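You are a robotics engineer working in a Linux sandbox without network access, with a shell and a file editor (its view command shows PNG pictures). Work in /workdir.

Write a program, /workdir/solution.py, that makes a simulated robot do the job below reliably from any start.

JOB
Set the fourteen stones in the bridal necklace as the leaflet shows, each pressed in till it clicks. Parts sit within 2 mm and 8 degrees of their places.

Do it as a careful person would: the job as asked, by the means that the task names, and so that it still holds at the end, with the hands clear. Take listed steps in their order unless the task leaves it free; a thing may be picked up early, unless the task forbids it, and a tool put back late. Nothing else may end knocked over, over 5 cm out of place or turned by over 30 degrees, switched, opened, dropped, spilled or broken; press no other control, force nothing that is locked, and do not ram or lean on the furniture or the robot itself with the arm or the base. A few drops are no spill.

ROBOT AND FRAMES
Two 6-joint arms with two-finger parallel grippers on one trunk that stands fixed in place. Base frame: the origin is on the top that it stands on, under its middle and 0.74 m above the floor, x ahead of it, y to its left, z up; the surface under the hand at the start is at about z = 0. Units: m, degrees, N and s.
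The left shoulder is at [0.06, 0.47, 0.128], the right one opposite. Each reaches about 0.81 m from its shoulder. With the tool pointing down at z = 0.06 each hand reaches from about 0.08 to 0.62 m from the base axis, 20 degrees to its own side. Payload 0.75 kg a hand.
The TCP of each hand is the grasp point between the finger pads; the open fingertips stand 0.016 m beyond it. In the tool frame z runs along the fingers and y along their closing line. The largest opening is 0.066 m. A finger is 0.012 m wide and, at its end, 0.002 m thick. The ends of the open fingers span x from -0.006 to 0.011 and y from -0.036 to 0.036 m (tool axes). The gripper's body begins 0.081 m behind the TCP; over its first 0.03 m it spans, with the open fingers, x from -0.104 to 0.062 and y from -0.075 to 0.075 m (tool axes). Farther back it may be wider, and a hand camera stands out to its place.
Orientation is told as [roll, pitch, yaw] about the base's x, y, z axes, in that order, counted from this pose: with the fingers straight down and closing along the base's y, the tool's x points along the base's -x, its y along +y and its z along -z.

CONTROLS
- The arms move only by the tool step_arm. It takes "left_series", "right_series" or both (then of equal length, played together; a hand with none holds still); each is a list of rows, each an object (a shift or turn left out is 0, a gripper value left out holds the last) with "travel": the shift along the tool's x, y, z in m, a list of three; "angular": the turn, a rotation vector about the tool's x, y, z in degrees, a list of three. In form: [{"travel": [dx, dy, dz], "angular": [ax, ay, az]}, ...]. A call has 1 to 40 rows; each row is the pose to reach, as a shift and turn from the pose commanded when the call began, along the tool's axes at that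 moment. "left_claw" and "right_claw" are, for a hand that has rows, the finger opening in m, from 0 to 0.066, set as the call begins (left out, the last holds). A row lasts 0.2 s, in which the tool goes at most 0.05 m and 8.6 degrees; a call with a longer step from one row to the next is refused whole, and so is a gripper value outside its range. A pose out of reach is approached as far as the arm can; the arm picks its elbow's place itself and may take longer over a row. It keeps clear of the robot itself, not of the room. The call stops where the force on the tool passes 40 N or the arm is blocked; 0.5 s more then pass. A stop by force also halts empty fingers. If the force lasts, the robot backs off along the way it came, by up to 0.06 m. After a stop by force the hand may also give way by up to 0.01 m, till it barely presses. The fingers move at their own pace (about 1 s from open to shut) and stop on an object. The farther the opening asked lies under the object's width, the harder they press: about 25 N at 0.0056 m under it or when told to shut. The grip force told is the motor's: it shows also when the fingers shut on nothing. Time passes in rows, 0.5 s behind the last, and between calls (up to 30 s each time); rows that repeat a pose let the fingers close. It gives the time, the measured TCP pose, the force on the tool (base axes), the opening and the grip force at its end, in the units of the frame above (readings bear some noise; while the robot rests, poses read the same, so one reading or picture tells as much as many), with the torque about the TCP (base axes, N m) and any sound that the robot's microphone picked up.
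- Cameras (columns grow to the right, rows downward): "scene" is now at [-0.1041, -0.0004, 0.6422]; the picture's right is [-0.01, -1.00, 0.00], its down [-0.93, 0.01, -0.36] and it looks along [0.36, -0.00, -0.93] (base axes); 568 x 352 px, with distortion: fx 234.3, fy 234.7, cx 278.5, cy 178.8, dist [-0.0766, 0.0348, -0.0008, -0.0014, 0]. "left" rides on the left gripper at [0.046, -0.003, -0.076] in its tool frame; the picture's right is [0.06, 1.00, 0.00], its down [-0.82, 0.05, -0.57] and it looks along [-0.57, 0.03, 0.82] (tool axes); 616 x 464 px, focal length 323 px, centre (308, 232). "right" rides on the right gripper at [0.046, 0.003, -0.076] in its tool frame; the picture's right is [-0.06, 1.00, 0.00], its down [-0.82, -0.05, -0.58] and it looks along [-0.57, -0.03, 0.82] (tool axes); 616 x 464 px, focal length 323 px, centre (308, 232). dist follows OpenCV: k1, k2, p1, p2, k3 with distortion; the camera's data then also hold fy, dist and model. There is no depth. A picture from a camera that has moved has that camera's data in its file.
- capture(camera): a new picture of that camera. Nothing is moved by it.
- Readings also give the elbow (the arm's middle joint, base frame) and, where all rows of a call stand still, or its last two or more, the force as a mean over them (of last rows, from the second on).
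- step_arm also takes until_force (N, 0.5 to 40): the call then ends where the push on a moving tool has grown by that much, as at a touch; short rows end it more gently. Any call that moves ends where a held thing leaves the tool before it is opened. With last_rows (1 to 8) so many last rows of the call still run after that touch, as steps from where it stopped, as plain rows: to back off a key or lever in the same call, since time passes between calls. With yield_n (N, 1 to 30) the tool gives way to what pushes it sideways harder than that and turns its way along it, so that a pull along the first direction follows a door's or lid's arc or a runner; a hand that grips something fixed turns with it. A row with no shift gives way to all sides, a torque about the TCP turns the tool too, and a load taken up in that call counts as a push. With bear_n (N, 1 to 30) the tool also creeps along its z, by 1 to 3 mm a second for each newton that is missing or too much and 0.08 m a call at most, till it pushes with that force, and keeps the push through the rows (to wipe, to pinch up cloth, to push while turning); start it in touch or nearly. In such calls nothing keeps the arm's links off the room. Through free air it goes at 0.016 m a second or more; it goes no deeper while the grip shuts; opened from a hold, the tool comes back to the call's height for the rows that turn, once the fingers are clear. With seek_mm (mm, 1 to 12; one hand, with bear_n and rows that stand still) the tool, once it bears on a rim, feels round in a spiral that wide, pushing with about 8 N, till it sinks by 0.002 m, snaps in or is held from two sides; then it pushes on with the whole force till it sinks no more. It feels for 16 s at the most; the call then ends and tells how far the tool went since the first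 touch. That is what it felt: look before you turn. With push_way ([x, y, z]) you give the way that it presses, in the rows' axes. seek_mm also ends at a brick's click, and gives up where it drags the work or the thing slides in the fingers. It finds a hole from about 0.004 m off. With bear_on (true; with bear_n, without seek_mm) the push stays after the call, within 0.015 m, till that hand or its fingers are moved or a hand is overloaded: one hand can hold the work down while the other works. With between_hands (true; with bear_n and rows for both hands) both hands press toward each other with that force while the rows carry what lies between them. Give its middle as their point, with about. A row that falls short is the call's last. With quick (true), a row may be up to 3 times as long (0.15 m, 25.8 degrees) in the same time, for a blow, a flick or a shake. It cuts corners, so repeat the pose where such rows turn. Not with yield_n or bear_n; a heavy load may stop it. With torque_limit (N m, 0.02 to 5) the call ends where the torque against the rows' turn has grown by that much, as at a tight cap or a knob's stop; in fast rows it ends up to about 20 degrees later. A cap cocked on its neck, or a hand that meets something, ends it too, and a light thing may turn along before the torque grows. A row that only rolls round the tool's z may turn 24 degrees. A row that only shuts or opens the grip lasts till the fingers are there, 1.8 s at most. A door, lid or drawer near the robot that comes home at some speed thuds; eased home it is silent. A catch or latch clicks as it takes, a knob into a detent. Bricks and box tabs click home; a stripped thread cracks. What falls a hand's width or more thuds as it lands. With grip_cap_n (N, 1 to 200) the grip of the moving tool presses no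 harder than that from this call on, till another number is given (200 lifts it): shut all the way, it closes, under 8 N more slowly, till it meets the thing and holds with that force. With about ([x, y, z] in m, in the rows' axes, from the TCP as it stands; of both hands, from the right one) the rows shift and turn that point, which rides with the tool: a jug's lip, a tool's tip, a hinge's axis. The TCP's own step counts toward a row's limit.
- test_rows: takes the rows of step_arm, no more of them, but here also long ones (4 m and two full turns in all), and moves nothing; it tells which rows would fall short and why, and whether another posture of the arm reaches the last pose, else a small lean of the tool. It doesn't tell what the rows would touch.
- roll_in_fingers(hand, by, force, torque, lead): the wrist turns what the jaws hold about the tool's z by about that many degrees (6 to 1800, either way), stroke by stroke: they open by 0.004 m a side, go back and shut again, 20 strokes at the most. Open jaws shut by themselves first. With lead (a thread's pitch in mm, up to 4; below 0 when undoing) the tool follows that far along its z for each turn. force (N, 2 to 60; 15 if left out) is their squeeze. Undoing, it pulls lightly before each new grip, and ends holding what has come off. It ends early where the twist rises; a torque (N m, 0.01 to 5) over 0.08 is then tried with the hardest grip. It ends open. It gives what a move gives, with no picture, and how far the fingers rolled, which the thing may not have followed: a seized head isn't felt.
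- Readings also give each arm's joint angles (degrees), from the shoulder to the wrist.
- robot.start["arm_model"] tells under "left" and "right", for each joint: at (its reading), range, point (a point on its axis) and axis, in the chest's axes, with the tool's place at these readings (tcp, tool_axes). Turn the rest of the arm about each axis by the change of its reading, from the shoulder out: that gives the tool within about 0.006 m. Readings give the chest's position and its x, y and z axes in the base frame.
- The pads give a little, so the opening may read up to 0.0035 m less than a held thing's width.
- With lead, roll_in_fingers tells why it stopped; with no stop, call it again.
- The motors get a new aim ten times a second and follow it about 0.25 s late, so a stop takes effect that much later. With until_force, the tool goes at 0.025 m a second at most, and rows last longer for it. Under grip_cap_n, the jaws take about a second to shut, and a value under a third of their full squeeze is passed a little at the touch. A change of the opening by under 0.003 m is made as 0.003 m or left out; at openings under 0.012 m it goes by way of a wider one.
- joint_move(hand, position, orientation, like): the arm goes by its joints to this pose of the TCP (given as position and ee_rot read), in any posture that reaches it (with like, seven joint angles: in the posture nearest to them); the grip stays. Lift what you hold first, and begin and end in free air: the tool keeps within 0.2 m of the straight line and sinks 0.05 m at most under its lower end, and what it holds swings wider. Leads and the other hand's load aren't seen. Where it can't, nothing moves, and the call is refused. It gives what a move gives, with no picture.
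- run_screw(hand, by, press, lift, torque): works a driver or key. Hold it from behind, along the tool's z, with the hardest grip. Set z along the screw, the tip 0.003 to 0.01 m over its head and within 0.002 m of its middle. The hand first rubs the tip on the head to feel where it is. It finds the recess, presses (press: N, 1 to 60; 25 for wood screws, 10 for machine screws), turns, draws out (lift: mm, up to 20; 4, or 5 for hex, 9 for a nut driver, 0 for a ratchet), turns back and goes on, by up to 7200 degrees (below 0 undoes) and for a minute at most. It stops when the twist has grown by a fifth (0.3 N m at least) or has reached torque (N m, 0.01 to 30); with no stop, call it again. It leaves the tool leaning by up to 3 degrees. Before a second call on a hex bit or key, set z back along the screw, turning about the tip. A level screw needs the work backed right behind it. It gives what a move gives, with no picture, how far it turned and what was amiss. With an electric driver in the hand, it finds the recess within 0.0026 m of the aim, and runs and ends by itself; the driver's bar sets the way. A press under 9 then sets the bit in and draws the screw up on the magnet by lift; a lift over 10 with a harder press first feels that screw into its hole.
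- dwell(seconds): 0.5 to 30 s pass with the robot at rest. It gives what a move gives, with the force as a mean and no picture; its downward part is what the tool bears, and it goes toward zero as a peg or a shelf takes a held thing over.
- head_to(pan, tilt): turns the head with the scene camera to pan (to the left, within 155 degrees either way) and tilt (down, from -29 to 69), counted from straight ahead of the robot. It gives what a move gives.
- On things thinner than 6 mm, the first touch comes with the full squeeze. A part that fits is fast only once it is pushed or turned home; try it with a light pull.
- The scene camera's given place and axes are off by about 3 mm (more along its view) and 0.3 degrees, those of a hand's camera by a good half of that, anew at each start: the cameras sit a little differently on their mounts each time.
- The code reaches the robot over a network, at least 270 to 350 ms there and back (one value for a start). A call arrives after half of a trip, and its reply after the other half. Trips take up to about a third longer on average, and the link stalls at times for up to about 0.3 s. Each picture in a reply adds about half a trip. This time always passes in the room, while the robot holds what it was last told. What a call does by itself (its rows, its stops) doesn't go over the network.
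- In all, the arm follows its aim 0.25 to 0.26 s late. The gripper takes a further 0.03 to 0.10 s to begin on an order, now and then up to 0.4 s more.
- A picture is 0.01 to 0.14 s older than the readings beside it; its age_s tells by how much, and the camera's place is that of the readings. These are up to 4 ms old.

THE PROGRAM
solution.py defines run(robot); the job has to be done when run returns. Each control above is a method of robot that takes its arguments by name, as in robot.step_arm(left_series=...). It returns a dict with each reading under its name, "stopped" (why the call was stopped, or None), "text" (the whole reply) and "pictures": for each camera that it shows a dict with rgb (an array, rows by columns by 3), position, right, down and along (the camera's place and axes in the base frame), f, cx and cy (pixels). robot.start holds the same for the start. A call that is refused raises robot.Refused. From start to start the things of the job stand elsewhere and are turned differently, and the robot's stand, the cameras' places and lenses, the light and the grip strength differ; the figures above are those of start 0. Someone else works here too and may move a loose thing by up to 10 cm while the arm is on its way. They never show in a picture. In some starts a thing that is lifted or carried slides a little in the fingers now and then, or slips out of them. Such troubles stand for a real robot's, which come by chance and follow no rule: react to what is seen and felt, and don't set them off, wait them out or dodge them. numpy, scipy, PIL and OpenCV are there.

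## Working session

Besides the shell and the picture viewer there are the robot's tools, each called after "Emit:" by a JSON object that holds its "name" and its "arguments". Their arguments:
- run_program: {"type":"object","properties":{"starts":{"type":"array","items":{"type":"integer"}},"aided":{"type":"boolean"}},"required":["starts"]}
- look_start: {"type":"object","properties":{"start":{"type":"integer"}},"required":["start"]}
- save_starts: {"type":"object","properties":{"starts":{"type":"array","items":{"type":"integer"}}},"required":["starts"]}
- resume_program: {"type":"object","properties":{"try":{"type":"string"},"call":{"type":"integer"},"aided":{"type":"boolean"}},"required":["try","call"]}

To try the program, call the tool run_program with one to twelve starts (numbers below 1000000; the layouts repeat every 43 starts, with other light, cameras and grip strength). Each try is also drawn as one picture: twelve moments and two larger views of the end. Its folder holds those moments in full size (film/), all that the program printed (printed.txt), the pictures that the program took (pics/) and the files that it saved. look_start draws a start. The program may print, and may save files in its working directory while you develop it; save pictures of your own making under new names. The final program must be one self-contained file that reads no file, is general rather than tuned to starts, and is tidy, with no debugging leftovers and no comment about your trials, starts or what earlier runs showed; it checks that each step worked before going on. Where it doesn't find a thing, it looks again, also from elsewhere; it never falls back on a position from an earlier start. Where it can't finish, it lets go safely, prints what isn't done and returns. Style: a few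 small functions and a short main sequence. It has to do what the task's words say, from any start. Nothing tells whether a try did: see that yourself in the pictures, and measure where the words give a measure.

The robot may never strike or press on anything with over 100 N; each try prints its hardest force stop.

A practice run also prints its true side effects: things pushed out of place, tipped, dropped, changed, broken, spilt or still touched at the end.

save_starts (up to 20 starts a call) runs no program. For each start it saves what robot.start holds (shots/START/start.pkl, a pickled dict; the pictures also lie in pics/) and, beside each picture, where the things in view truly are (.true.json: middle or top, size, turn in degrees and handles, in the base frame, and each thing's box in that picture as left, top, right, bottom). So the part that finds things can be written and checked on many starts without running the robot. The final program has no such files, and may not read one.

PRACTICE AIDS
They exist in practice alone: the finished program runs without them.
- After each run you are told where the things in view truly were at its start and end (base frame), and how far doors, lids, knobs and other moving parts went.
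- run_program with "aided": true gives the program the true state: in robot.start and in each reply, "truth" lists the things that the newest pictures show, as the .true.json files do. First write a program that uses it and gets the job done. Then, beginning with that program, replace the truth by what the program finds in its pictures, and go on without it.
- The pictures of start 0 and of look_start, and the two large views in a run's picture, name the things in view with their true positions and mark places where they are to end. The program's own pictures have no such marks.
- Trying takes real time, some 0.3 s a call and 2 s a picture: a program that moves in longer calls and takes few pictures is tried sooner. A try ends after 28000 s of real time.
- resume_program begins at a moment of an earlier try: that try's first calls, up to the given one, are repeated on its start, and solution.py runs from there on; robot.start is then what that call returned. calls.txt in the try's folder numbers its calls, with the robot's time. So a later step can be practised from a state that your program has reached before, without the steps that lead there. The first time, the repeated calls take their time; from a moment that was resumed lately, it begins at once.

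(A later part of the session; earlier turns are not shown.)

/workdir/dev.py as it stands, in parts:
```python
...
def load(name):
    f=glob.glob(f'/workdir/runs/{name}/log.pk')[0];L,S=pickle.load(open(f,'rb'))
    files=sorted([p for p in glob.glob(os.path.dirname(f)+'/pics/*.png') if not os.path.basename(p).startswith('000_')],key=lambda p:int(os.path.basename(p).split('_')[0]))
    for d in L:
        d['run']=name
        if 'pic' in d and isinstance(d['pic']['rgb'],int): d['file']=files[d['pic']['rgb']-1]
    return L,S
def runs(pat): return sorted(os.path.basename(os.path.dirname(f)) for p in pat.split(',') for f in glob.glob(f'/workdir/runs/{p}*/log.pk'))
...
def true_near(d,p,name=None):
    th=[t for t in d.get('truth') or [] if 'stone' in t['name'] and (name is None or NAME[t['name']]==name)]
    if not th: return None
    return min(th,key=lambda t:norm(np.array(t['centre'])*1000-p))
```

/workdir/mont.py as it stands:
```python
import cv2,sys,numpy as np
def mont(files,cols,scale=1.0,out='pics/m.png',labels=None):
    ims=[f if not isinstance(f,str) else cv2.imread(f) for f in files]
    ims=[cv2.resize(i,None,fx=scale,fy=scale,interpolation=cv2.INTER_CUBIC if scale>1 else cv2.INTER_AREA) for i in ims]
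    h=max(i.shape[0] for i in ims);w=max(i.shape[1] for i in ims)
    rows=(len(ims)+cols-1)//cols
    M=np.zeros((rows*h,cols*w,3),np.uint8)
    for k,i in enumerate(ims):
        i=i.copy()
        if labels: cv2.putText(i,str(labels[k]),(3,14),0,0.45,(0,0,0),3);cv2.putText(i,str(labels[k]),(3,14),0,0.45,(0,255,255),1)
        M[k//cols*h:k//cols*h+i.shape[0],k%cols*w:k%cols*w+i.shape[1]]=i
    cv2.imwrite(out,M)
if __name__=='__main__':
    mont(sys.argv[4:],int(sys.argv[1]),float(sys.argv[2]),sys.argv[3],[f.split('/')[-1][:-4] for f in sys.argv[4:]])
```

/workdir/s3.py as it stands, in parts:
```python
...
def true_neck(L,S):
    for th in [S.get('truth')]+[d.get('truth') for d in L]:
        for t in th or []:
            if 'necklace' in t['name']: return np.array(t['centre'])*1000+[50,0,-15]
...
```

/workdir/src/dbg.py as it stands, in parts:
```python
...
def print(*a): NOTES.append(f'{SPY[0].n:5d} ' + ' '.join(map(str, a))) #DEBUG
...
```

```bash
cd /workdir && for s in 1 2 5; do echo == $s; uniq runs/019_start$s/notes.txt | cut -c1-170 | sed 's/ held.*//' ; done
```

```text
== 1
   27 cal left 6 [-0.5 -0.2  0.5 -1.   1.3  3.1 -0.3 -0.1 -1.4 -0.2 -0.1  0.2] 5.6
   53 cal right 7 [-0.2  0.1 -0.1 -0.6  2.   3.9 -0.3 -0.7 -3.9 -3.9 -9.2 -0.2] 3.1
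   80 Trying again: the green square is not where it was.
   98   pick r green square at [ 448. -250.    5.] tilt 0 q 0.53 fit 1 lean 0 dz -1.2 open -0.7
  111   insert right green square [-73.   0.] 3.6 -2.1P True
  147   pick l blue square at [398. 135.   6.] tilt 0 q 0.64 fit 1 lean 0 dz -0.2 open -0.7
  178   insert left blue square [-45.  58.] 0.3 0.1/0.2p 0.0/0.2p 0.0/0.2p -0.1/0.1p 2.1/3.2 -2.1P True
  192   gone green pear [352.  48.  24.] 1.4
  205   pick l blue square at [ 45. 124.   7.] tilt 0 q 0.63 fit 0 lean 15 dz 1.0 open -0.7
  213   down left at [235.  50.  12.] lean 15
  232   pick r blue square at [234.  46.  19.] tilt 0 q 0.62 fit 1 lean 0 dz 1.0 open -0.7
  274   insert right blue square [-45. -58.] 1.1 0.0/0.6p -0.0/0.5p -0.0/0.6p -0.0/0.6p -0.1/0.8p 0.0/0.6p 2.1/5.7 -2.0P False
  274 Trying again: the blue square did not click.
  282   down right at [232.  42.  12.] lean 0
  300   pick r blue square at [232.  41.  19.] tilt 0 q 0.66 fit 1 lean 0 dz 0.5 open -0.7
  339   insert right blue square [-45. -58.] 0.9 -0.1/0.6p -0.0/0.7p -0.1/1.0 0.0/0.7p 1.1/1.5 0.3/1.2 -0.1/1.1 -0.1/0.9p 1.7/2.5 -2.2P True
  356   pick r pearl at [ 423. -253.    5.] tilt 2 q 0.72 fit 0 lean 0 dz -1.1 open -1.5
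  364   down right at [232.  42.  12.] lean 0
  381   pick l pearl at [236.  51.  19.] tilt 0 q 0.63 fit 1 lean 0 dz 0.8 open -1.7
  396   insert left pearl [-15.  71.] 0.6 -0.2/0.7pP True
  414   pick r pink round at [ 143. -141.    7.] tilt 0 q 0.79 fit 1 lean 0 dz 0.3 open -1.4
  426   insert right pink round [-83. -67.] 3.8 -2.0P True
  442   pick r pearl at [110. -38.   7.] tilt 0 q 0.37 fit 0 lean 0 dz 0.9 open -1.4
  450   down right at [232.  42.  12.] lean 0
  466   pick r pink round at [ 341. -400.    5.] tilt 0 q 0.79 fit 1 lean 0 dz -1.3 open -1.4
  478   insert right pink round [-83.  67.] 2.1 -2.0P True
  497   pick l pearl at [243. 198.  12.] tilt 0 q 0.69 fit 1 lean 0 dz -0.6 open -1.7
  517   insert left pearl [-66.  32.] 0.9 -0.3/0.3p -1.2P False
  517 Trying again: the pearl did not click.
  525   down left at [261.  78.  12.] lean 0
  543   pick l pearl at [262.  81.  19.] tilt 0 q 0.36 fit 1 lean 0 dz 0.4 open -1.4
  568   insert left pearl [-66.  32.] 0.4 0.2/0.9p 0.0/0.8p -0.2/1.1 -0.0/0.6pP True
  589   pick l pearl at [468. 121.   6.] tilt 0 q 0.70 fit 1 lean 0 dz -0.1 open -1.4
  632   insert left pearl [-66.  32.] 6.2 1.7/0.3p -0.0/2.4 -0.1/1.0p -0.0/1.0 -0.2/1.6 -0.1/0.9p -0.3/0.5p -0.1/1.2 -0.2/1.7 -0.2/0.3p -0.2/1.7 -0.3/1.9 False
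  632 Trying again: the pearl did not click.
  643   down left at [261.  78.  12.] lean 0
  663   pick l pearl at [267.  75.  19.] tilt 0 q 0.74 fit 1 lean 0 dz 0.5 open -1.4
  672 Trying again: the pearl or its seat is not to be seen.
  680   down left at [261.  78.  12.] lean 0
  698   pick l pearl at [261.  81.  19.] tilt 0 q 0.09 fit 1 lean 0 dz 0.5 open -1.7
  704 Trying again: the pearl or its seat is not to be seen.
  711   down left at [261.  78.  12.] lean 0
  729   pick l pearl at [232.  47.  19.] tilt 0 q 0.51 fit 1 lean 0 dz 0.9 open -1.7
  735 Trying again: the pearl or its seat is not to be seen.
  742   down left at [235.  50.  12.] lean 0
  760   pick l pearl at [236.  50.  19.] tilt 0 q 0.33 fit 1 lean 0 dz 0.8 open -1.4
  770 Trying again: the pearl or its seat is not to be seen.
  778   down left at [235.  50.  12.] lean 0
  796   pick l pearl at [261.  79.  19.] tilt 0 q 0.39 fit 1 lean 0 dz 0.4 open -1.7
  806 Trying again: the pearl or its seat is not to be seen.
  814   down left at [261.  78.  12.] lean 0
  832   pick l pearl at [237.  50.  19.] tilt 0 q 0.52 fit 1 lean 0 dz 0.8 open -1.4
  838 Trying again: the pearl or its seat is not to be seen.
  845   down left at [235.  50.  12.] lean 0
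  863   pick l pearl at [233.  53.  19.] tilt 0 q 0.18 fit 1 lean 0 dz 0.8 open -1.4
  880 Trying again: the pearl or its seat is not to be seen.
  889   down left at [235.  50.  12.] lean 0
  907   pick l pearl at [261.  77.  19.] tilt 0 q 0.25 fit 1 lean 0 dz 0.7 open -1.4
  926 Trying again: the pearl or its seat is not to be seen.
  935   down left at [261.  78.  12.] lean 0
  953   pick l pearl at [240.  43.  19.] tilt 0 q 0.18 fit 1 lean 0 dz 1.0 open -1.4
  959 Trying again: the pearl or its seat is not to be seen.
  966   down left at [235.  50.  12.] lean 0
  984   pick l pearl at [262.  77.  19.] tilt 0 q 0.20 fit 1 lean 0 dz 0.6 open -1.7
  999   insert left pearl [-66.  32.] 13.3 -3.5P False
  999 Trying again: the pearl did not click.
 1010   down left at [261.  78.  12.] lean 0
 1030   pick l pearl at [234.  51.  19.] tilt 0 q 0.43 fit 1 lean 0 dz 0.8 open -1.4
 1045   insert left pearl [-66.  32.] 13.4 -3.8P False
 1045 Trying again: the pearl did not click.
 1056   down left at [235.  50.  12.] lean 0
 1074   pick l pearl at [237.  56.  19.] tilt 0 q 0.52 fit 1 lean 0 dz 0.7 open -1.4
 1080 Trying again: the pearl or its seat is not to be seen.
 1087   down left at [235.  50.  12.] lean 0
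 1105   pick l pearl at [233.  51.  19.] tilt 0 q 0.27 fit 1 lean 0 dz 0.9 open -1.7
 1115 Trying again: the pearl or its seat is not to be seen.
 1123   down left at [235.  50.  12.] lean 0
 1142   pick l pearl at [262.  87.  19.] tilt 0 q 0.37 fit 1 lean 0 dz 0.3 open -1.4
 1153 Trying again: the pearl or its seat is not to be seen.
 1162   down left at [261.  78.  12.] lean 0
 1195    call 1195 step_arm stopped in row 1 (left hand): the force on the tool passed its limit at 40 N (the readings are from after the stop); the commanded pose is now
 1195 Trying again: the left arm was stopped.
 1209   pick l pearl at [263.  78.  19.] tilt 0 q 0.53 fit 1 lean 0 dz 0.5 open -1.4
 1215 Trying again: the pearl or its seat is not to be seen.
 1222   down left at [261.  78.  12.] lean 0
 1248   gone pearl [261.  78.  18.] 0.53
 1282   pick l green pear at [237.  42.  26.] tilt 122 q 0.70 fit 0 lean 0 dz 0.8 open -0.1
 1290   down left at [261.  78.  12.] lean -45
 1324   pick l green pear at [238.  77.  28.] tilt 113 q 0.14 fit 0 lean -45 dz 1.2 open -10.0
 1332   down left at [261.  78.  12.] lean -45
 1342   gone green pear [236.  48.  20.] 0.41
 1354   gone green pear [308. -56.  25.] 1.36
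 1366   gone green pear [296.  18.  23.] 1.36
 1374   gone green pear [295.  51.  26.] 1.36
 1395   gone green pear [300.  74.  25.] 1.34
 1403   gone green pear [296.  48.  23.] 1.34
 1411   gone green pear [296.  48.  23.] 1.33
 1421   gone green pear [290. -14.  23.] 1.31
 1433   gone green pear [288.   8.  24.] 1.3
 1445   gone green pear [307. -60.  25.] 1.3
 1468   gone green pear [325.  50.  24.] 1.3
 1478   gone green pear [307. -61.  25.] 1.3
 1486   gone green pear [337. -57.  25.] 1.29
 1494   gone green pear [307. -52.  25.] 1.28
 1502   gone green pear [313. -41.  27.] 1.28
 1512   gone green pear [293.  59.  24.] 1.27
 1524   gone green pear [295. -22.  22.] 1.27
 1532   gone green pear [246.  -2.  22.] 0.27
 1540   gone green pear [307. -58.  25.] 1.25
 1548   gone green pear [280. -38.  24.] 1.24
 1567   gone red oval [ 334. -165.    8.] 0.24
 1598 Trying again: the fingers missed the green pear.
 1618   gone green pear [412.  29.  33.] 0.36
 1620 Not set: pearl, pearl, pearl, green pear, red oval, red oval, red oval, red oval
 1620 calls 1620 pics 323 cpu 75
== 2
   30 cal left 7 [-0.1 -0.1 -0.  -0.3  0.4 -2.4  2.2 -1.  -1.6 -0.8  2.5 -0.4] 2.6
   56 cal right 7 [-1.7 -0.6  0.7  4.5 -0.3 -1.7 -1.1 -0.8 -1.1  0.4  2.3 -0.6] 2.2
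   76   pick r green square at [ 305. -280.   12.] tilt 0 q 0.86 fit 1 lean 0 dz -0.7 open -0.7
   88    call 88 step_arm heard: pop pop
   92   insert right green square [-73.   0.] 1.9 1.3/0.9pP True
   94    call 94 step_arm heard: pop pop
  113   pick r blue square at [152. -45.   8.] tilt 0 q 0.73 fit 1 lean 0 dz 1.3 open -0.6
  125   insert right blue square [-45. -58.] 3.6 -2.4P True
  162   pick l blue square at [185. 392.   6.] tilt 0 q 0.74 fit 0 lean 15 dz -0.4 open -0.7
  170   down left at [235.  46.  12.] lean 15
  186   pick l blue square at [236.  47.  18.] tilt 0 q 0.65 fit 1 lean 0 dz -0.1 open -0.7
  198   insert left blue square [-45.  58.] 3.3 -2.4P True
  220   gone green pear [287. -12.  28.] 1.33
  228   gone green pear [288. -43.  23.] 1.28
  236   gone green pear [273. -21.  25.] 1.26
  244   gone green pear [286. -44.  26.] 1.18
  263   gone green pear [237. -28.  22.] 0.91
  269   gone green pear [408. -10.  27.] 0.35
  277   gone green pear [414. -33.  28.] 0.2
  277   round 2
  336   gone green pear [271. -20.  22.] 1.19
  344   gone green pear [302. -49.  25.] 1.17
  363   gone green pear [314. -59.  24.] 1.07
  373   gone green pear [282.  11.  25.] 0.89
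  381   gone green pear [367.  33.  27.] 0.82
  402   gone green pear [237. -33.  22.] 0.79
  410   gone green pear [278. -10.  26.] 0.71
  433   gone green pear [304.  37.  24.] 0.56
  454   gone red oval [379. -84.  23.] 0.26
  462   gone green pear [397.  23.  30.] 0.16
  470   gone green pear [416.  10.  30.] 0.12
  470   round 3
  540   gone green pear [287. -11.  26.] 1.19
  548   gone green pear [302. -10.  25.] 1.13
  556   gone green pear [289. -10.  27.] 0.99
  564   gone green pear [ 332. -133.   27.] 0.92
  583   gone green pear [249. -37.  28.] 0.77
  583   round 4
  631   gone green pear [280. -26.  29.] 1.22
  656   gone pearl [327. 115.   9.] 0.12
  656   round 5
  667 Not set: green square, pink round, pink round, pearl, pearl, pearl, pearl, green pear, red oval, red oval, red oval, red oval
  667 calls 667 pics 164 cpu 45
== 5
   27 cal left 6 [-0.8 -0.3  0.1  1.1  0.5  1.  -0.7 -0.8 -2.2 -0.7 -0.6  1.5] 3.9
   53 cal right 7 [-0.4 -0.2  0.2 -1.1  1.9 -1.3  1.9  1.2 -5.7 -5.2 -8.7 -0.5] 3.8
   73 Trying again: the fingers missed the green square.
  111   pick l green square at [257. 142.   6.] tilt 0 q 0.74 fit 1 lean 0 dz -0.3 open -0.7
  124   insert left green square [-73.   0.] 4.7 -1.9P True
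  152   pick l blue square at [409. 285.  13.] tilt 0 q 0.61 fit 1 lean 0 dz 0.6 open -0.7
  164   insert left blue square [-45.  58.] 2.6 -2.2P True
  186   pick l blue square at [173. 240.   6.] tilt 0 q 0.73 fit 0 lean 0 dz -0.6 open -0.7
  195   down left at [236.  45.  12.] lean 0
  212   pick r blue square at [235.  40.  17.] tilt 0 q 0.70 fit 1 lean 0 dz -1.3 open -0.7
  226   insert right blue square [-45. -58.] 1.2 -0.2/1.2P True
  243   pick r pink round at [  55. -239.    5.] tilt 0 q 0.73 fit 1 lean 0 dz -1.2 open -1.6
  256   insert right pink round [-83. -67.] 2.9 -2.0P True
  274   pick r pearl at [  92. -220.    5.] tilt 0 q 0.69 fit 1 lean 0 dz -1.4 open -1.6
  288   insert right pearl [-15. -71.] 2.3 -1.7P True
  306   pick r pink round at [ 439. -385.    6.] tilt 0 q 0.80 fit 1 lean 0 dz -0.7 open -1.4
  319   insert right pink round [-83.  67.] 5.2 -2.2P True
  338   pick r pearl at [ 442. -244.    6.] tilt 0 q 0.59 fit 1 lean 0 dz -0.5 open -1.7
  365   insert right pearl [-66. -32.] 0.5 0.1/0.6p -0.2/0.7p -0.5/0.7p -0.0/0.1pP True
  367    call 367 step_arm heard: pop pop
  386   pick l pearl at [ 95. 209.   5.] tilt 0 q 0.69 fit 1 lean 0 dz -0.9 open -1.7
  409   insert left pearl [-15.  71.] 0.5 -0.2/0.5p -0.2/0.5p 2.1/3.6 -2.1P True
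  427   pick l pearl at [312. 405.   6.] tilt 0 q 0.68 fit 1 lean 0 dz 0.0 open -1.7
  446   insert left pearl [-66.  32.] 0.6 1.2/0.5pP False
  446 Trying again: the pearl did not click.
  454   down left at [236.  45.  12.] lean 0
  473   pick l pearl at [236.  48.  18.] tilt 0 q 0.45 fit 1 lean 0 dz -0.3 open -1.6
  488   insert left pearl [-66.  32.] 0.5 -0.4/0.5pP True
  512   gone green pear [288. -59.  23.] 1.32
  520   gone green pear [270. -38.  23.] 1.19
  553 Trying again: the fingers missed the green pear.
  554    call 554 step_arm heard: pop pop
  566   gone green square [451. 277.  13.] nan
  578   gone green pear [288. -52.  24.] 1.26
  611    call 611 step_arm head pan, tilt: [-0.1, 58.0] 
  611 Trying again: the left arm was stopped.
  645 Trying again: the fingers missed the green pear.
  669   gone green pear [276.  13.  25.] 0.29
  679   gone green pear [403. -39.  30.] 0.26
  687   gone green pear [232. -32.  26.] 0.1
  687   round 2
  758    call 758 step_arm stopped in row 8 (left hand): the force on the tool passed its limit at 62 N (the readings are from after the stop); the commanded pose is now 
  758 Trying again: the left arm was stopped.
  786    call 786 step_arm stopped in row 11 (left hand): the force on the tool passed its limit at 44 N (the readings are from after the stop); the commanded pose is now
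  786 Trying again: the left arm was stopped.
  813 Trying again: the green pear is not where it was.
  860 Trying again: the green pear is not where it was.
  882   gone red oval [404. -79.  19.] 0.11
  890   gone green pear [298. -86.  29.] 0.95
  918 Trying again: the green pear is not where it was.
  948    call 948 step_arm stopped in row 10 (left hand): the force on the tool passed its limit at 54 N (the readings are from after the stop); the commanded pose is now
  948 Trying again: the left arm was stopped.
  957   gone green pear [245. 499.  14.] 0.3
  986    call 986 step_arm stops so far: 3, the hardest at 62 N pop
  986   pick l green pear at [311.  14.  24.] tilt 122 q 0.52 fit 0 lean 30 dz -1.1 open -17.3
  995   down left at [236.  45.  12.] lean 0
 1011   pick l pearl at [248.  42.  18.] tilt 0 q 0.66 fit 0 lean 0 dz -0.2 open -1.5
 1020   down left at [236.  45.  12.] lean 0
 1039   pick r pearl at [235.  41.  17.] tilt 0 q 0.56 fit 1 lean 0 dz -1.1 open -1.8
 1072    call 1072 step_arm stopped in row 4 (right hand): the force on the tool passed its limit at 40 N (the readings are from after the stop); the commanded pose is no
 1072 Trying again: the right arm was stopped.
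 1083   down right at [234.  42.  12.] lean 0
 1102   pick r pearl at [230.  37.  17.] tilt 95 q 0.57 fit 0 lean 38 dz -1.8 open -1.6
 1110   down right at [234.  42.  12.] lean -45
 1126   pick r pearl at [234.  43.  17.] tilt 0 q 0.41 fit 1 lean 0 dz -1.3 open -1.6
 1150   insert right pearl [-66. -32.] 4.6 -0.0/1.3 0.1/0.8p -0.4/0.8pP False
 1150 Trying again: the pearl did not click.
 1161   down right at [234.  42.  12.] lean 0
 1180   pick r pearl at [234.  42.  17.] tilt 0 q 0.40 fit 1 lean 0 dz -1.4 open -1.7
 1217   insert right pearl [-66. -32.] 3.8 0.5/1.3 -0.4/2.0 -0.2/2.7 -0.2/1.1 -0.3/1.1 -0.6/0.1p -0.5/0.9p -0.5/2.3 -0.4/1.2 -0.4/2.2 -0.7/1.8 -0.6/2.6 False
 1217 Trying again: the pearl did not click.
 1227   down right at [234.  42.  12.] lean 0
 1246   pick r pearl at [236.  41.  17.] tilt 0 q 0.48 fit 1 lean 0 dz -1.6 open -1.7
 1289   insert right pearl [-66. -32.] 2.4 -0.4/2.0 -0.6/0.8p -0.8/1.1 -0.6/0.3p -0.8/0.5p -0.9/0.6p -0.8/1.1 -0.6/0.5p -0.8/1.1 -0.9/1.1 -0.7/2.0 -0.9/1.2 False
 1289 Trying again: the pearl did not click.
 1299   down right at [234.  42.  12.] lean 0
 1318   pick r pearl at [240.  42.  17.] tilt 0 q 0.14 fit 1 lean 0 dz -1.2 open -1.6
 1339   insert right pearl [-66. -32.] 7.3 -1.0/1.3 -1.1/1.6 -1.0/2.3 -1.2P False
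 1339 Trying again: the pearl did not click.
 1350   down right at [234.  42.  12.] lean 0
 1369   pick r pearl at [233.  37.  17.] tilt 0 q 0.54 fit 1 lean 0 dz -1.3 open -1.7
 1412   insert right pearl [-66. -32.] 1.8 0.2/0.7p -0.2/1.8 0.0/1.6 0.2/1.6 -0.1/0.3p -0.3/0.9p -0.3/1.6 -0.4/1.5 0.1/3.4 -0.6/0.2p -0.5/2.2 -0.5/0.7p False
 1412 Trying again: the pearl did not click.
 1422   down right at [234.  42.  12.] lean 0
 1442   pick r pearl at [237.  43.  17.] tilt 0 q 0.53 fit 1 lean 0 dz -1.3 open -1.7
 1481   insert right pearl [-66. -32.] 2.7 0.3/1.0 -0.0/1.0p 0.0/1.5 -0.2/0.3p -0.4/1.4 -0.1/2.3 -0.3/1.3 -0.2/1.9 -0.2/2.7 -0.3/1.3 -0.3/0.9p -0.3/2.6 False
 1481 Trying again: the pearl did not click.
 1491   down right at [234.  42.  12.] lean 0
 1512   pick r pearl at [237.  47.  17.] tilt 0 q 0.33 fit 1 lean 0 dz -1.4 open -1.5
 1559   insert right pearl [-66. -32.] 6.2 0.2/0.2p -0.1/1.1 -0.2/0.5p 0.0/0.9p -0.3/1.2 -0.2/0.1p -0.2/0.7p -0.0/0.4p -0.4/1.8 -0.4/0.3p -0.3/1.5 -0.3/1.0 False
 1559 Trying again: the pearl did not click.
 1569   down right at [234.  42.  12.] lean 0
 1589   pick r pearl at [230.  39.  17.] tilt 0 q 0.13 fit 1 lean 0 dz -1.4 open -1.5
 1634   insert right pearl [-66. -32.] 4.3 0.2/1.7 0.1/0.8p -0.2/0.8p -0.2/0.1p -0.3/0.5p -0.2/0.8p -0.3/2.4 -0.3/0.9p -0.3/4.2 -0.4/3.0 -0.3/2.4 -0.6/2.3 False
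 1634 Trying again: the pearl did not click.
 1644   down right at [234.  42.  12.] lean 0
 1664   pick r pearl at [234.  37.  19.] tilt 64 q 0.33 fit 0 lean 0 dz -1.3 open -2.1
 1672   down right at [234.  42.  12.] lean -45
 1690   pick r pearl at [235.  50.  18.] tilt 5 q 0.53 fit 0 lean 0 dz -1.1 open -2.7
 1699   down right at [234.  42.  12.] lean 0
 1718   pick r pearl at [233.  43.  17.] tilt 0 q 0.22 fit 1 lean 0 dz -1.3 open -1.6
 1761   insert right pearl [-66. -32.] 7.5 0.3/1.8 -0.1/0.6p -0.2/0.5p -0.2/0.4p -0.2/2.6 -0.3/2.5 -0.3/1.7 -0.3/0.5p -0.3/2.1 -0.2/1.1 -0.3/1.1 -0.3/0.7p False
 1761 Trying again: the pearl did not click.
 1771   down right at [234.  42.  12.] lean 0
 1792   pick r pearl at [239.  47.  17.] tilt 0 q 0.32 fit 1 lean 0 dz -1.3 open -1.6
 1835   insert right pearl [-66. -32.] 5.5 0.4/4.4 -0.3/0.7p -0.4/0.4p -0.5/2.5 -0.3/2.2 -0.2/1.2 -0.5/0.6p -0.5/0.5p -0.5/0.9p -0.5/2.3 -0.4/1.6 -0.4/2.8 False
 1835 Trying again: the pearl did not click.
 1845   down right at [234.  42.  12.] lean 0
 1864   pick r pearl at [235.  37.  21.] tilt 51 q 0.41 fit 0 lean -30 dz -0.4 open -1.9
 1872   down right at [234.  42.  12.] lean -45
 1878 Not set: pearl, green pear, red oval, red oval, red oval, red oval
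 1878 calls 1878 pics 404 cpu 77
```

```bash
cd /workdir && for s in 14 21 32 37; do echo == $s; uniq runs/019_start$s/notes.txt | grep -v 'gone green pear\|  down ' | cut -c1-150 | sed 's/ held.*//' ; done
```

```text
== 14
   30 cal left 7 [ 0.5 -0.1  0.  -1.4  1.1  1.1 -2.9 -0.5 -0.9 -0.5  1.3 -0.1] 2.1
   56 cal right 7 [ 1.1 -0.5  1.2 -2.7 -0.5  0.4  1.9 -1.  -2.1 -0.7 -2.1  0.3] 3.1
   73   pick r green square at [ 461. -268.    4.] tilt 0 q 0.78 fit 0 lean -30 dz -2.2 open -0.6
  100   pick l green square at [236.  50.  18.] tilt 0 q 0.74 fit 1 lean 0 dz -0.4 open -0.6
  113   insert left green square [-73.   0.] 5.2 -2.3P True
  163   pick l blue square at [390. 140.   6.] tilt 0 q 0.73 fit 1 lean 0 dz -0.0 open -0.6
  175   insert left blue square [-45.  58.] 3.2 -2.4P True
  195   pick l blue square at [361. 188.  12.] tilt 0 q 0.30 fit 0 lean 0 dz 0.0 open -0.6
  238   pick r pink round at [ 358. -197.    5.] tilt 169 q 0.84 fit 0 lean 38 dz -2.1 open -2.4
  276   pick r blue square at [230.  44.  21.] tilt 0 q 0.52 fit 1 lean 0 dz 3.0 open -0.6
  292   insert right blue square [-45. -58.] 2.5 -1.9P False
  292 Trying again: the blue square did not click.
  318   pick r blue square at [230.  37.  21.] tilt 0 q 0.60 fit 1 lean 0 dz 2.9 open -0.6
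  352   insert right blue square [-45. -58.] 1.5 -0.2/0.8p -0.2/0.7p -0.2/0.8p -0.1/0.8p 1.6/1.9 -1.6P False
  352 Trying again: the blue square did not click.
  380   pick r blue square at [229.  41.  21.] tilt 0 q 0.42 fit 1 lean 0 dz 3.1 open -0.6
  396   insert right blue square [-45. -58.] 4.1 -1.8P False
  396 Trying again: the blue square did not click.
  426   pick r blue square at [227.  39.  21.] tilt 0 q 0.33 fit 1 lean 0 dz 3.0 open -0.6
  439   insert right blue square [-45. -58.] 3.0 -2.0P True
  455   pick r pink round at [161. -38.   9.] tilt 0 q 0.64 fit 1 lean 0 dz 2.4 open -1.5
  471   insert right pink round [-83. -67.] 4.5 -2.4P False
  471 Trying again: the pink round did not click.
  500   pick l pink round at [232.  46.  18.] tilt 0 q 0.67 fit 1 lean 0 dz -0.6 open -1.5
  513   insert left pink round [-83.  67.] 2.2 -2.0P True
  533   pick r pearl at [  92. -327.    5.] tilt 0 q 0.71 fit 0 lean 15 dz -1.7 open -1.5
  560   pick l pearl at [233.  43.  18.] tilt 0 q 0.74 fit 1 lean 0 dz -0.5 open -1.5
  595   insert left pearl [-15.  71.] 0.4 -0.4/0.3p -0.4/0.3p -0.4/0.4p -0.4/0.4p -0.5/0.4p -0.2/0.2pP True
  614   pick r pearl at [122. -62.   9.] tilt 0 q 0.66 fit 1 lean 0 dz 2.4 open -1.5
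  671   insert right pearl [-15. -71.] 0.6 -0.3/0.1p -0.3/0.2p -0.4/0.6p -0.4/0.2p -0.4/0.2p -0.4/0.2p -0.6/0.0p -0.6/0.2p -0.3/0.6p -0.5/0.2p -0.6/0.
  671 Trying again: the pearl did not click.
  700   pick l pearl at [231.  43.  18.] tilt 0 q 0.69 fit 1 lean 0 dz -0.4 open -1.5
  731   insert left pearl [-66.  32.] 0.4 -0.2/0.5p -0.4/0.5p -0.3/0.5p -0.3/0.6p 1.9/3.6 -2.2P True
  748   pick l pearl at [188. 365.   6.] tilt 0 q 0.39 fit 0 lean 0 dz -0.7 open -1.5
  772   gone pink round [162. -35.   6.] 0.46
  793   pick l pearl at [427. 295.   6.] tilt 0 q 0.78 fit 0 lean 0 dz -0.4 open -1.5
  820   pick r pearl at [ 232. -107.   19.] tilt 0 q 0.57 fit 1 lean 0 dz 0.6 open -1.5
  835   insert right pearl [-15. -71.] 2.3 -0.0/2.0 -1.9P True
  853 Trying again: the pearl is not where it was.
  871   pick r pearl at [367. -31.  19.] tilt 0 q 0.68 fit 1 lean 0 dz 1.1 open -1.5
  927   insert right pearl [-66. -32.] 1.2 -0.5/1.1 -0.7/0.7p -0.7/0.9p -0.7/1.0p -0.8/0.8p -0.8/0.6p -0.7/0.8p -0.7/0.4p -0.8/0.9p -0.8/0.7p 1.3/3.5 
  927 Trying again: the pearl did not click.
  954   pick r pearl at [230.  42.  21.] tilt 0 q 0.67 fit 1 lean 0 dz 3.0 open -1.8
  981   insert right pearl [-66. -32.] 0.4 0.1/0.4p -0.5/0.5p -0.6/0.5p -0.6/0.3pP True
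  983    call 983 step_arm heard: pop pop
 1001 Trying again: the pearl is not where it was.
 1044    call 1044 step_arm stopped in row 10 (right hand): the force on the tool passed its limit at 48 N (the readings are from after the stop); the
 1044 Trying again: the right arm was stopped.
 1109   gone pearl [321. 101.  15.] 0.16
 1130   gone pearl [ 325. -174.    8.] 0.12
 1145 Trying again: the pearl is not where it was.
 1180   pick l pearl at [253.  73.  19.] tilt 160 q 0.75 fit 0 lean 30 dz -0.5 open -1.9
 1205   pick r pink round at [229.  39.  22.] tilt 83 q 0.71 fit 0 lean 0 dz 2.9 open -1.7
 1228   pick r pink round at [229.  37.  21.] tilt 0 q 0.71 fit 1 lean 0 dz 2.9 open -1.5
 1244   insert right pink round [-83. -67.] 3.7 -1.7P False
 1244 Trying again: the pink round did not click.
 1272   pick r pink round at [230.  43.  21.] tilt 0 q 0.62 fit 1 lean 0 dz 2.9 open -1.5
 1288   insert right pink round [-83. -67.] 4.2 -2.0P False
 1288 Trying again: the pink round did not click.
 1316   pick r pink round at [231.  41.  21.] tilt 0 q 0.68 fit 1 lean 0 dz 3.2 open -1.8
 1330   insert right pink round [-83. -67.] 1.3 2.4/3.2P True
 1374 Trying again: the fingers missed the green pear.
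 1375    call 1375 step_arm stops so far: 1, the hardest at 48 N pop
 1429   gone pearl [ 325. -174.    9.] 0.1
 1463 Trying again: a finger came down on something.
 1498 Trying again: a finger came down on something.
 1536 Trying again: a finger came down on something.
 1573 Trying again: the fingers missed the green pear.
 1590   gone pearl [412. -19.  23.] 0.27
 1623 Trying again: the fingers missed the green pear.
 1659 Trying again: the fingers missed the green pear.
 1676   round 2
 1750   gone pearl [169. 108.   6.] 0.11
 1786 Trying again: the fingers missed the green pear.
 1827 Trying again: the fingers missed the green pear.
 1909 Trying again: a finger came down on something.
 1912 Not set: pink round, pearl, green pear, red oval, red oval, red oval, red oval
 1912 calls 1912 pics 378 cpu 86
== 21
   30 cal left 7 [ 1.8 -0.   0.3 -4.1 -0.8 -2.1  2.4 -0.5 -4.  -0.3  4.3 -0.9] 2.7
   56 cal right 7 [ 1.2  0.2  0.1 -3.1 -0.7 -0.4 -1.2  0.8  1.2  1.1  0.9  0.2] 2.4
   73   pick r green square at [ 149. -284.    7.] tilt 88 q 0.50 fit 0 lean -45 dz -0.1 open -1.5
   98   pick r green square at [188. -56.  18.] tilt 0 q 0.76 fit 1 lean 0 dz -0.1 open -0.7
  111   insert right green square [-73.   0.] 2.9 -2.0P True
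  113    call 113 step_arm heard: pop pop
  132   pick l blue square at [278. 241.  12.] tilt 0 q 0.79 fit 1 lean 0 dz -0.6 open -0.7
  145   insert left blue square [-45.  58.] 3.0 -2.1P True
  197   pick l blue square at [351. 176.   6.] tilt 0 q 0.46 fit 1 lean 0 dz -0.5 open -0.7
  209   insert left blue square [-45. -58.] 4.4 -2.1P True
  266   gone pearl [278. 171.   9.] 0.16
  307   round 2
  408 Trying again: the fingers missed the green pear.
  441   gone pearl [ 290. -121.    9.] 0.11
  502 Trying again: the fingers missed the green pear.
  590   round 3
  658   gone pearl [ 162. -386.    6.] 0.35
  706   gone pearl [285. 172.   9.] 0.18
  759   round 4
  778 Not set: green square, pink round, pink round, pearl, pearl, pearl, pearl, green pear, red oval, red oval, red oval, red oval
  778 calls 778 pics 179 cpu 48
== 32
   30 cal left 7 [ 0.4  0.5 -0.6 -1.7  1.2 -0.5  0.5 -0.9 -1.8 -1.5  3.4  0. ] 2.4
   56 cal right 7 [-0.4 -0.5  0.6  0.9 -0.7  2.8 -0.3  0.1 -2.   0.3  0.8 -0.1] 1.8
   86   pick r green square at [ 425. -201.    6.] tilt 0 q 0.56 fit 0 lean -15 dz -0.0 open -0.8
  112   pick l green square at [236.  46.  18.] tilt 0 q 0.69 fit 1 lean 0 dz -0.1 open -0.8
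  125   insert left green square [-73.   0.] 5.8 -2.1P True
  161   pick l blue square at [356. 364.   6.] tilt 0 q 0.76 fit 0 lean 0 dz -0.5 open -0.8
  185   pick l blue square at [235.  50.  18.] tilt 0 q 0.62 fit 1 lean 0 dz -0.2 open -0.8
  213   insert left blue square [-45.  58.] 1.7 -0.0/1.0p -0.1/0.9p 0.1/1.0p 2.2/4.2 -1.9P True
  215    call 215 step_arm heard: pop pop
  234   pick l blue square at [420. 187.   6.] tilt 0 q 0.56 fit 1 lean 0 dz -0.4 open -0.8
  247   insert left blue square [-45.  58.] 3.6 -0.1/0.9pP True
  285 Trying again: the fingers missed the red oval.
  318   pick r red oval at [ 272. -181.    6.] tilt 146 q 0.90 fit 0 lean 30 dz -1.2 open -2.1
  354 Trying again: the left arm cannot reach down.
  386   pick l red oval at [235.  45.  19.] tilt 159 q 0.43 fit 0 lean 30 dz -1.0 open -2.1
  431   gone pearl [333. 113.   8.] 0.11
  449   round 2
  539 Trying again: the left arm cannot reach down.
  604   gone blue square [414.   4.  25.] 0.24
  612   round 3
  675   gone pink round [  77. -329.    6.] 0.28
  727 Trying again: the fingers missed the green pear.
  748   gone pink round [  67. -273.    6.] 0.18
  773   gone pearl [334. 112.   9.] 0.13
  816 Trying again: the fingers missed the green pear.
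  843   gone red oval [401. -76.  24.] 0.39
  849   gone red oval [414.  -4.  24.] 0.34
  849   round 4
  879 Not set: blue square, pink round, pink round, pearl, pearl, pearl, pearl, green pear, red oval, red oval, red oval, red oval
  879 calls 879 pics 194 cpu 52
== 37
   31 cal left 7 [ 0.3 -0.6  0.9  0.5 -1.8  3.1  0.8  0.5 -5.8  2.7 -6.1 -1. ] 3.9
   57 cal right 7 [-0.4 -0.4  0.8  2.6 -0.3 -3.6  0.8 -0.4 -2.  -0.3 -1.5  0.7] 2.9
   76   pick r blue square at [ 96. -42.   8.] tilt 0 q 0.73 fit 0 lean 15 dz 1.8 open -0.7
   99   pick r blue square at [178.  -7.  20.] tilt 0 q 0.72 fit 1 lean 0 dz 1.9 open -0.7
  154   insert right blue square [-45. -58.] 0.9 0.1/0.9p 0.3/0.7p 0.1/0.8p -0.1/0.7p -0.1/0.8p -0.2/0.8p -0.1/0.8p -0.1/0.8p -0.1/0.6p -0.2/0.8p 1.4/
  154 Trying again: the blue square did not click.
  180   pick r blue square at [179.  -4.  20.] tilt 0 q 0.40 fit 1 lean 0 dz 1.9 open -0.6
  194   insert right blue square [-45. -58.] 0.9 1.6/1.0P True
  211   pick r green square at [  65. -149.    8.] tilt 0 q 0.79 fit 1 lean 0 dz 1.7 open -0.7
  223    call 223 step_arm heard: pop pop
  266   insert right green square [-73.   0.] 1.2 0.9/0.6p 0.2/0.6p -0.2/0.5p -0.1/0.5p -0.1/0.3p -0.2/0.5p -0.2/0.3p -0.2/0.5p -0.4/0.7p -0.4/0.5p -1
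  266 Trying again: the green square did not click.
  292   pick r green square at [180.  -8.  22.] tilt 13 q 0.65 fit 0 lean 0 dz 1.9 open -1.7
  315   pick r green square at [179.  -6.  20.] tilt 0 q 0.57 fit 1 lean 0 dz 2.1 open -0.7
  342   insert right green square [-73.   0.] 0.5 0.1/0.5p -0.2/0.4p -0.0/0.4p 1.9/3.7 -2.2P True
  388   pick l blue square at [353. 177.   6.] tilt 0 q 0.72 fit 1 lean 0 dz 0.2 open -0.7
  400   insert left blue square [-45.  58.] 3.0 -2.5P True
  420   pick r pink round at [ 211. -390.    9.] tilt 0 q 0.80 fit 0 lean 0 dz -2.8 open -1.5
  443   pick r pink round at [180.  -8.  20.] tilt 0 q 0.67 fit 1 lean 0 dz 1.7 open -1.7
  456   insert right pink round [-83. -67.] 3.9 -2.2P True
  470 Trying again: the pearl is not where it was.
  486   pick r pearl at [ 134. -114.    7.] tilt 0 q 0.75 fit 1 lean 0 dz 1.0 open -1.7
  510   insert right pearl [-15. -71.] 0.4 0.2/0.3p 1.5/0.5p 0.0/0.5pP True
  528   pick r pink round at [ 300. -371.   10.] tilt 0 q 0.75 fit 1 lean 0 dz -2.3 open -1.7
  540   insert right pink round [-83.  67.] 4.3 -2.5P True
  558   pick r pearl at [ 410. -424.    4.] tilt 0 q 0.77 fit 1 lean 0 dz -1.9 open -1.7
  571   insert right pearl [-66. -32.] 2.0 -2.1P True
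  605   pick l pearl at [ 90. 133.  11.] tilt 159 q 0.40 fit 0 lean -45 dz 3.5 open -2.5
  637   pick r pearl at [186.  -3.  20.] tilt 0 q 0.69 fit 1 lean 0 dz 1.8 open -1.7
  649   insert right pearl [-66.  32.] 3.8 -2.1P True
  685    call 685 step_arm head pan, tilt: [-0.1, 58.1] 
  685 Trying again: the left arm was stopped.
  748    call 748 step_arm head pan, tilt: [-0.1, 58.1] 
  748 Trying again: the left arm was stopped.
  794    call 794 step_arm stopped in row 10 (left hand): the force on the tool passed its limit at 48 N (the readings are from after the stop); the c
  794 Trying again: the left arm was stopped.
  837   gone pearl [281.  68.   9.] 0.13
  906 Trying again: the fingers missed the green pear.
  932   pick r pearl at [ 356. -298.    5.] tilt 93 q 0.68 fit 0 lean 38 dz -2.4 open -1.9
  956   pick r pearl at [184.   0.  20.] tilt 0 q 0.58 fit 1 lean 0 dz 2.0 open -1.7
  968   insert right pearl [-15.  71.] 4.8 -2.5P True
  986   pick r red oval at [ 272. -273.   11.] tilt 0 q 0.76 fit 1 lean 0 dz -1.4 open -1.4
  999   insert right red oval [-45. -97.] 4.6 -2.4P True
 1016   pick r green pear at [ 374. -279.    5.] tilt 0 q 0.90 fit 0 lean 0 dz -1.7 open -1.1
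 1039   pick r green pear at [180.  -7.  20.] tilt 0 q 0.80 fit 1 lean 0 dz 1.8 open -1.0
 1055   insert right green pear [-138.    0.] 7.0 -2.1P True
 1073   pick r red oval at [  98. -311.    5.] tilt 0 q 0.80 fit 0 lean 15 dz -0.9 open -1.4
 1097   pick r red oval at [181.  -5.  20.] tilt 0 q 0.72 fit 1 lean 0 dz 2.0 open -1.5
 1112   insert right red oval [-104.  -24.] 3.0 -2.3P False
 1112 Trying again: the red oval did not click.
 1140   pick r red oval at [179.  -6.  20.] tilt 0 q 0.80 fit 1 lean 0 dz 2.0 open -1.5
 1153   insert right red oval [-104.  -24.] 2.7 -2.3P True
 1173   pick l red oval at [148. 152.  13.] tilt 0 q 0.67 fit 1 lean 0 dz 0.5 open -1.7
 1188   insert left red oval [-45.  97.] 0.9 -1.6P False
 1188 Trying again: the red oval did not click.
 1218   pick r red oval at [181.   0.  20.] tilt 0 q 0.63 fit 1 lean 0 dz 1.9 open -1.5
 1233   insert right red oval [-104.   24.] 4.4 -2.6P False
 1233 Trying again: the red oval did not click.
 1261   pick r red oval at [181.  -6.  20.] tilt 0 q 0.77 fit 1 lean 0 dz 1.8 open -1.5
 1277   insert right red oval [-104.   24.] 7.9 -2.2P False
 1277 Trying again: the red oval did not click.
 1303   pick r red oval at [182.  -6.  20.] tilt 0 q 0.78 fit 1 lean 0 dz 1.7 open -1.5
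 1318   insert right red oval [-104.   24.] 4.3 -2.5P False
 1318 Trying again: the red oval did not click.
 1346   pick r red oval at [180.  -6.  20.] tilt 0 q 0.62 fit 1 lean 0 dz 1.8 open -1.7
 1361   insert right red oval [-104.   24.] 4.9 -2.3P False
 1361 Trying again: the red oval did not click.
 1390   pick r red oval at [178.  -9.  20.] tilt 0 q 0.77 fit 1 lean 0 dz 1.6 open -1.5
 1406   insert right red oval [-104.   24.] 6.2 -2.4P False
 1406 Trying again: the red oval did not click.
 1432   pick r red oval at [179.  -7.  20.] tilt 0 q 0.78 fit 0 lean 0 dz 2.0 open -2.2
 1455   pick r red oval at [181.  -7.  20.] tilt 0 q 0.76 fit 1 lean 0 dz 1.7 open -1.5
 1470   insert right red oval [-104.   24.] 3.6 -2.6P False
 1470 Trying again: the red oval did not click.
 1497   pick r red oval at [180.  -7.  21.] tilt 0 q 0.75 fit 0 lean -15 dz 2.3 open -1.5
 1520   pick r red oval at [178. -11.  20.] tilt 0 q 0.78 fit 0 lean 0 dz 2.0 open -2.2
 1543   pick r red oval at [180.  -6.  20.] tilt 0 q 0.84 fit 0 lean 15 dz 1.4 open -1.4
 1567   pick r red oval at [179.  -5.  20.] tilt 0 q 0.83 fit 0 lean 15 dz 1.4 open -1.7
 1592   pick r red oval at [179.  -6.  20.] tilt 0 q 0.72 fit 1 lean 0 dz 1.8 open -1.5
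 1607   insert right red oval [-104.   24.] 4.7 -2.2P False
 1607 Trying again: the red oval did not click.
 1635   pick r red oval at [180.  -7.  20.] tilt 0 q 0.77 fit 0 lean 0 dz 1.9 open -1.9
 1658   pick r red oval at [180.  -6.  20.] tilt 0 q 0.75 fit 1 lean 0 dz 1.7 open -1.5
 1670   insert right red oval [-104.   24.] 4.4 -2.5P True
 1689   pick l red oval at [208. 360.   5.] tilt 0 q 0.70 fit 0 lean -15 dz -1.1 open -1.8
 1714   pick r red oval at [179.  -4.  20.] tilt 0 q 0.66 fit 1 lean 0 dz 2.0 open -1.5
 1729   insert right red oval [-45.  97.] 5.0 -2.6P False
 1729 Trying again: the red oval did not click.
 1759   pick r red oval at [181.  -8.  20.] tilt 0 q 0.77 fit 1 lean 0 dz 1.9 open -1.5
 1777   insert right red oval [-45.  97.] 0.7 0.1/0.7pP False
 1777 Trying again: the red oval did not click.
 1809   pick r red oval at [179.  -6.  20.] tilt 0 q 0.63 fit 1 lean 0 dz 1.8 open -1.7
 1826   insert right red oval [-45.  97.] 1.4 2.3/3.1 -2.4P False
 1826 Trying again: the red oval did not click.
 1858   pick r red oval at [179.  -7.  20.] tilt 0 q 0.77 fit 1 lean 0 dz 2.1 open -1.5
 1870   insert right red oval [-45.  97.] 3.7 -2.3P True
 1875 All fourteen stones are set.
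 1875 calls 1875 pics 326 cpu 63
```

```bash
cd /workdir && cat s3.py; head -c 1500 runs/019_start21/calls.txt; sed -n 108,116p runs/019_start21/calls.txt | cut -c1-400
```

```text
from dev import *
def true_neck(L,S):
    for th in [S.get('truth')]+[d.get('truth') for d in L]:
        for t in th or []:
            if 'necklace' in t['name']: return np.array(t['centre'])*1000+[50,0,-15]
if __name__=='__main__':
  for r in runs(sys.argv[1]):
    L,S=load(r);N=true_neck(L,S);last=None
    for d in L:
        if d['tag']=='press': print(f" P{d['f']}:{d['force'][2]:.0f} z{(d['tool'][2,3]-z0):.1f}",end='')
        if d['tag']=='sight':
            p=apply(inv(d['seen']),d['T_stone'][:3,3])-d['seat'];t=true_near(d,N+d['seat']+p,d['kind']);z0=d['tool'][2,3]
            tp=np.array(t['centre'])*1000-N-d['seat']
            dn=apply(d['seen'],d['seat'])-apply(d['necklace'],d['seat'])
            print(f"\n{d['n']:4d} {d['side'][0]} {d['kind'][:7]:7s} yaw{yaw_of(d['tool']):5.0f} n{d['count']:3d} est {p.round(1)} true {tp.round()} tilt {t['tilt']:.0f} dN {dn.round(1)} held {d['held'][:3,3].round(1)}",end='')
1 0.2 s test_rows
2 4.0 s step_arm
3 4.3 s test_rows
4 6.8 s step_arm
5 8.2 s head_to
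6 8.5 s capture
7 9.1 s capture
8 9.6 s test_rows
9 13.4 s step_arm
10 13.7 s capture
11 14.3 s test_rows
12 15.9 s step_arm
13 16.3 s capture
14 16.8 s test_rows
15 19.6 s step_arm
16 20.0 s capture
17 20.6 s test_rows
18 24.0 s step_arm
19 24.3 s capture
20 24.9 s test_rows
21 30.0 s step_arm
22 30.3 s test_rows
23 32.7 s step_arm
24 33.0 s capture
25 33.6 s test_rows
26 38.1 s step_arm
27 38.4 s capture
28 39.0 s test_rows
29 43.3 s step_arm
30 43.6 s capture
31 44.3 s test_rows
32 47.9 s step_arm
33 48.2 s capture
34 48.8 s test_rows
35 53.0 s step_arm
36 53.3 s capture
37 53.9 s test_rows
38 55.3 s step_arm
39 55.6 s capture
40 56.2 s test_rows
41 59.0 s step_arm
42 59.4 s capture
43 60.0 s test_rows
44 63.2 s step_arm
45 63.5 s capture
46 64.1 s test_rows
47 69.1 s step_arm
48 69.4 s test_rows
49 72.0 s step_arm
50 72.3 s capture
51 72.9 s test_rows
52 77.3 s step_arm
53 77.7 s capture
54 78.3 s test_rows
55 82.3 s step_arm
56 82.6 s capture
57 83.3 s test_rows
58 85.3 s step_arm
59 85.6 s capture
60 86.9 s test_rows
61 89.8 s step_arm
62 90.1 s capture
63 90.8 s test_rows
64 94.8 s step_arm
65 95.1 s test_rows
66 97.5 s step_arm
67 97.8 s capture
68 100.4 s step_arm
69 101.5 s step_arm
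70 102.5 s step_arm
71 102.8 s capture
72 105.8 s step_arm
73 107.3 s step_arm
74 108.6 s step_arm
75 108.9 s test_rows
76 113.5 s step_arm
77 113.8 s test_rows
78 116.3 s step_arm
79 118.9 s step_arm
8108 153.8 s capture
109 156.8 s step_arm
110 158.4 s step_arm
111 160.1 s step_arm
112 161.8 s step_arm
113 163.0 s step_arm
114 163.4 s test_rows
115 167.2 s step_arm
116 167.5 s test_rows
```

```bash
cd /workdir && cat > q1.py <<'E'
from dev import *
L=load('019_start21')[0]
for d in L:
    if 95<=d['n']<=116:
        s=f"{d['n']} {d['tag']} "
        if d['tag']=='heard': print(s,d['heard']);continue
        if 'tool' in d: s+=f"tool {d['tool'][:3,3].round(1)} open {d['opening']:.1f} F {d['force']} "
        if d.get('truth'):
            t=true_near(d,d['tool'][:3,3]);s+=str({k:t[k] for k in t if k!='box'})
        print(s)
E
python q1.py
```

```text
96 tap tool [190.3 -55.3  28.9] open 31.9 F [-1.4, -2.0, 17.8] {'name': 'green square stone', 'centre': [0.188, -0.054, 0.018], 'size': [0.014, 0.014, 0.012], 'yaw': 1.0, 'tilt': 0, 'foot_top_z': [0.012, 0.025]}
98 shut tool [191.7 -57.5  34.1] open 13.3 F [0.1, 1.1, 3.0] 
104 sight tool [252.3  19.7  57.1] open 13.3 F [0.9, 0.7, 1.2] {'name': 'green square stone', 'centre': [0.248, 0.022, 0.041], 'size': [0.014, 0.014, 0.012], 'yaw': 0.0, 'tilt': 1, 'foot_top_z': [0.034, 0.047]}
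108 sight tool [254.2  14.5  39.4] open 13.3 F [0.6, 0.2, 12.9] {'name': 'green square stone', 'centre': [0.25, 0.017, 0.024], 'size': [0.014, 0.014, 0.012], 'yaw': -1.0, 'tilt': 1, 'foot_top_z': [0.017, 0.03]}
110 heard  snap
110 press tool [254.3  17.2  36.1] open 13.4 F [0.4, 1.0, 14.7] 
113 heard  pop
```

```bash
cd /workdir && cat > q2.py <<'E'
from dev import *
from s3 import true_neck
for r in runs('019'):
    L,S=load(r);N=true_neck(L,S)
    for i,d in enumerate(L):
        if d['tag']=='heard' and 'pop' in str(d['heard']):
            prev=[e for e in L[:i] if e['tag']=='sight'][-1]
            pr=[e for e in L[:i] if e['tag']=='press'][-1]
            print(r,d['n'],d['heard'],prev['kind'],prev['seat'][:2].round(),'press at',pr['n'],pr['f'],'F',pr['force'],'cmd-q',(pr['command']-pr['q']-pr['lag']).round(1))
            k=0;last=None
            for e in L[i:]:
                t=true_near(e,N+prev['seat']+[0,0,20],prev['kind']) if e.get('truth') else None
                if t:
                    p=(np.array(t['centre'])*1000-N-prev['seat']).round()
                    if norm(p[:2])<30 and (last is None or norm(p-last)>.5): print('     ',e['n'],e['tag'],p,t['tilt'],t['yaw']);last=p;k+=1
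                if k>3: break
E
python q2.py
```

```text
019_start14 983 pop pearl [-66. -32.] press at 979 10 F [0.5, -0.1, 13.4] cmd-q [-0.   1.1  0.6 -0.   0.1  0.1]
      986 search [ 1. -1. 20.] 0 -108.0
      1052 inspect [ 2.  0. 20.] 0 -86.0
      1257 search [ 1. -1. 20.] 0 -86.0
      1329 sight [ 2. -3. 23.] 2 -85.0
019_start14 1375 pop pink round [-83. -67.] press at 1287 33 F [1.6, 3.3, 34.3] cmd-q [-0.   3.2  1.9  0.1  0.5 -0. ]
      1383 inspect [ 2. -2. 25.] 1 30.0
      1545 inspect [ 1. -2. 23.] 2 30.0
      1618 tap [ 2. -2. 22.] 2 30.0
      1627 inspect [ 1. -1. 20.] 0 30.0Traceback (most recent call last):
  File "/workdir/q2.py", line 8, in <module>
    pr=[e for e in L[:i] if e['tag']=='press'][-1]
       ~~~~~~~~~~~~~~~~~~~~~~~~~~~~~~~~~~~~~~~^^^^
IndexError: list index out of range
```

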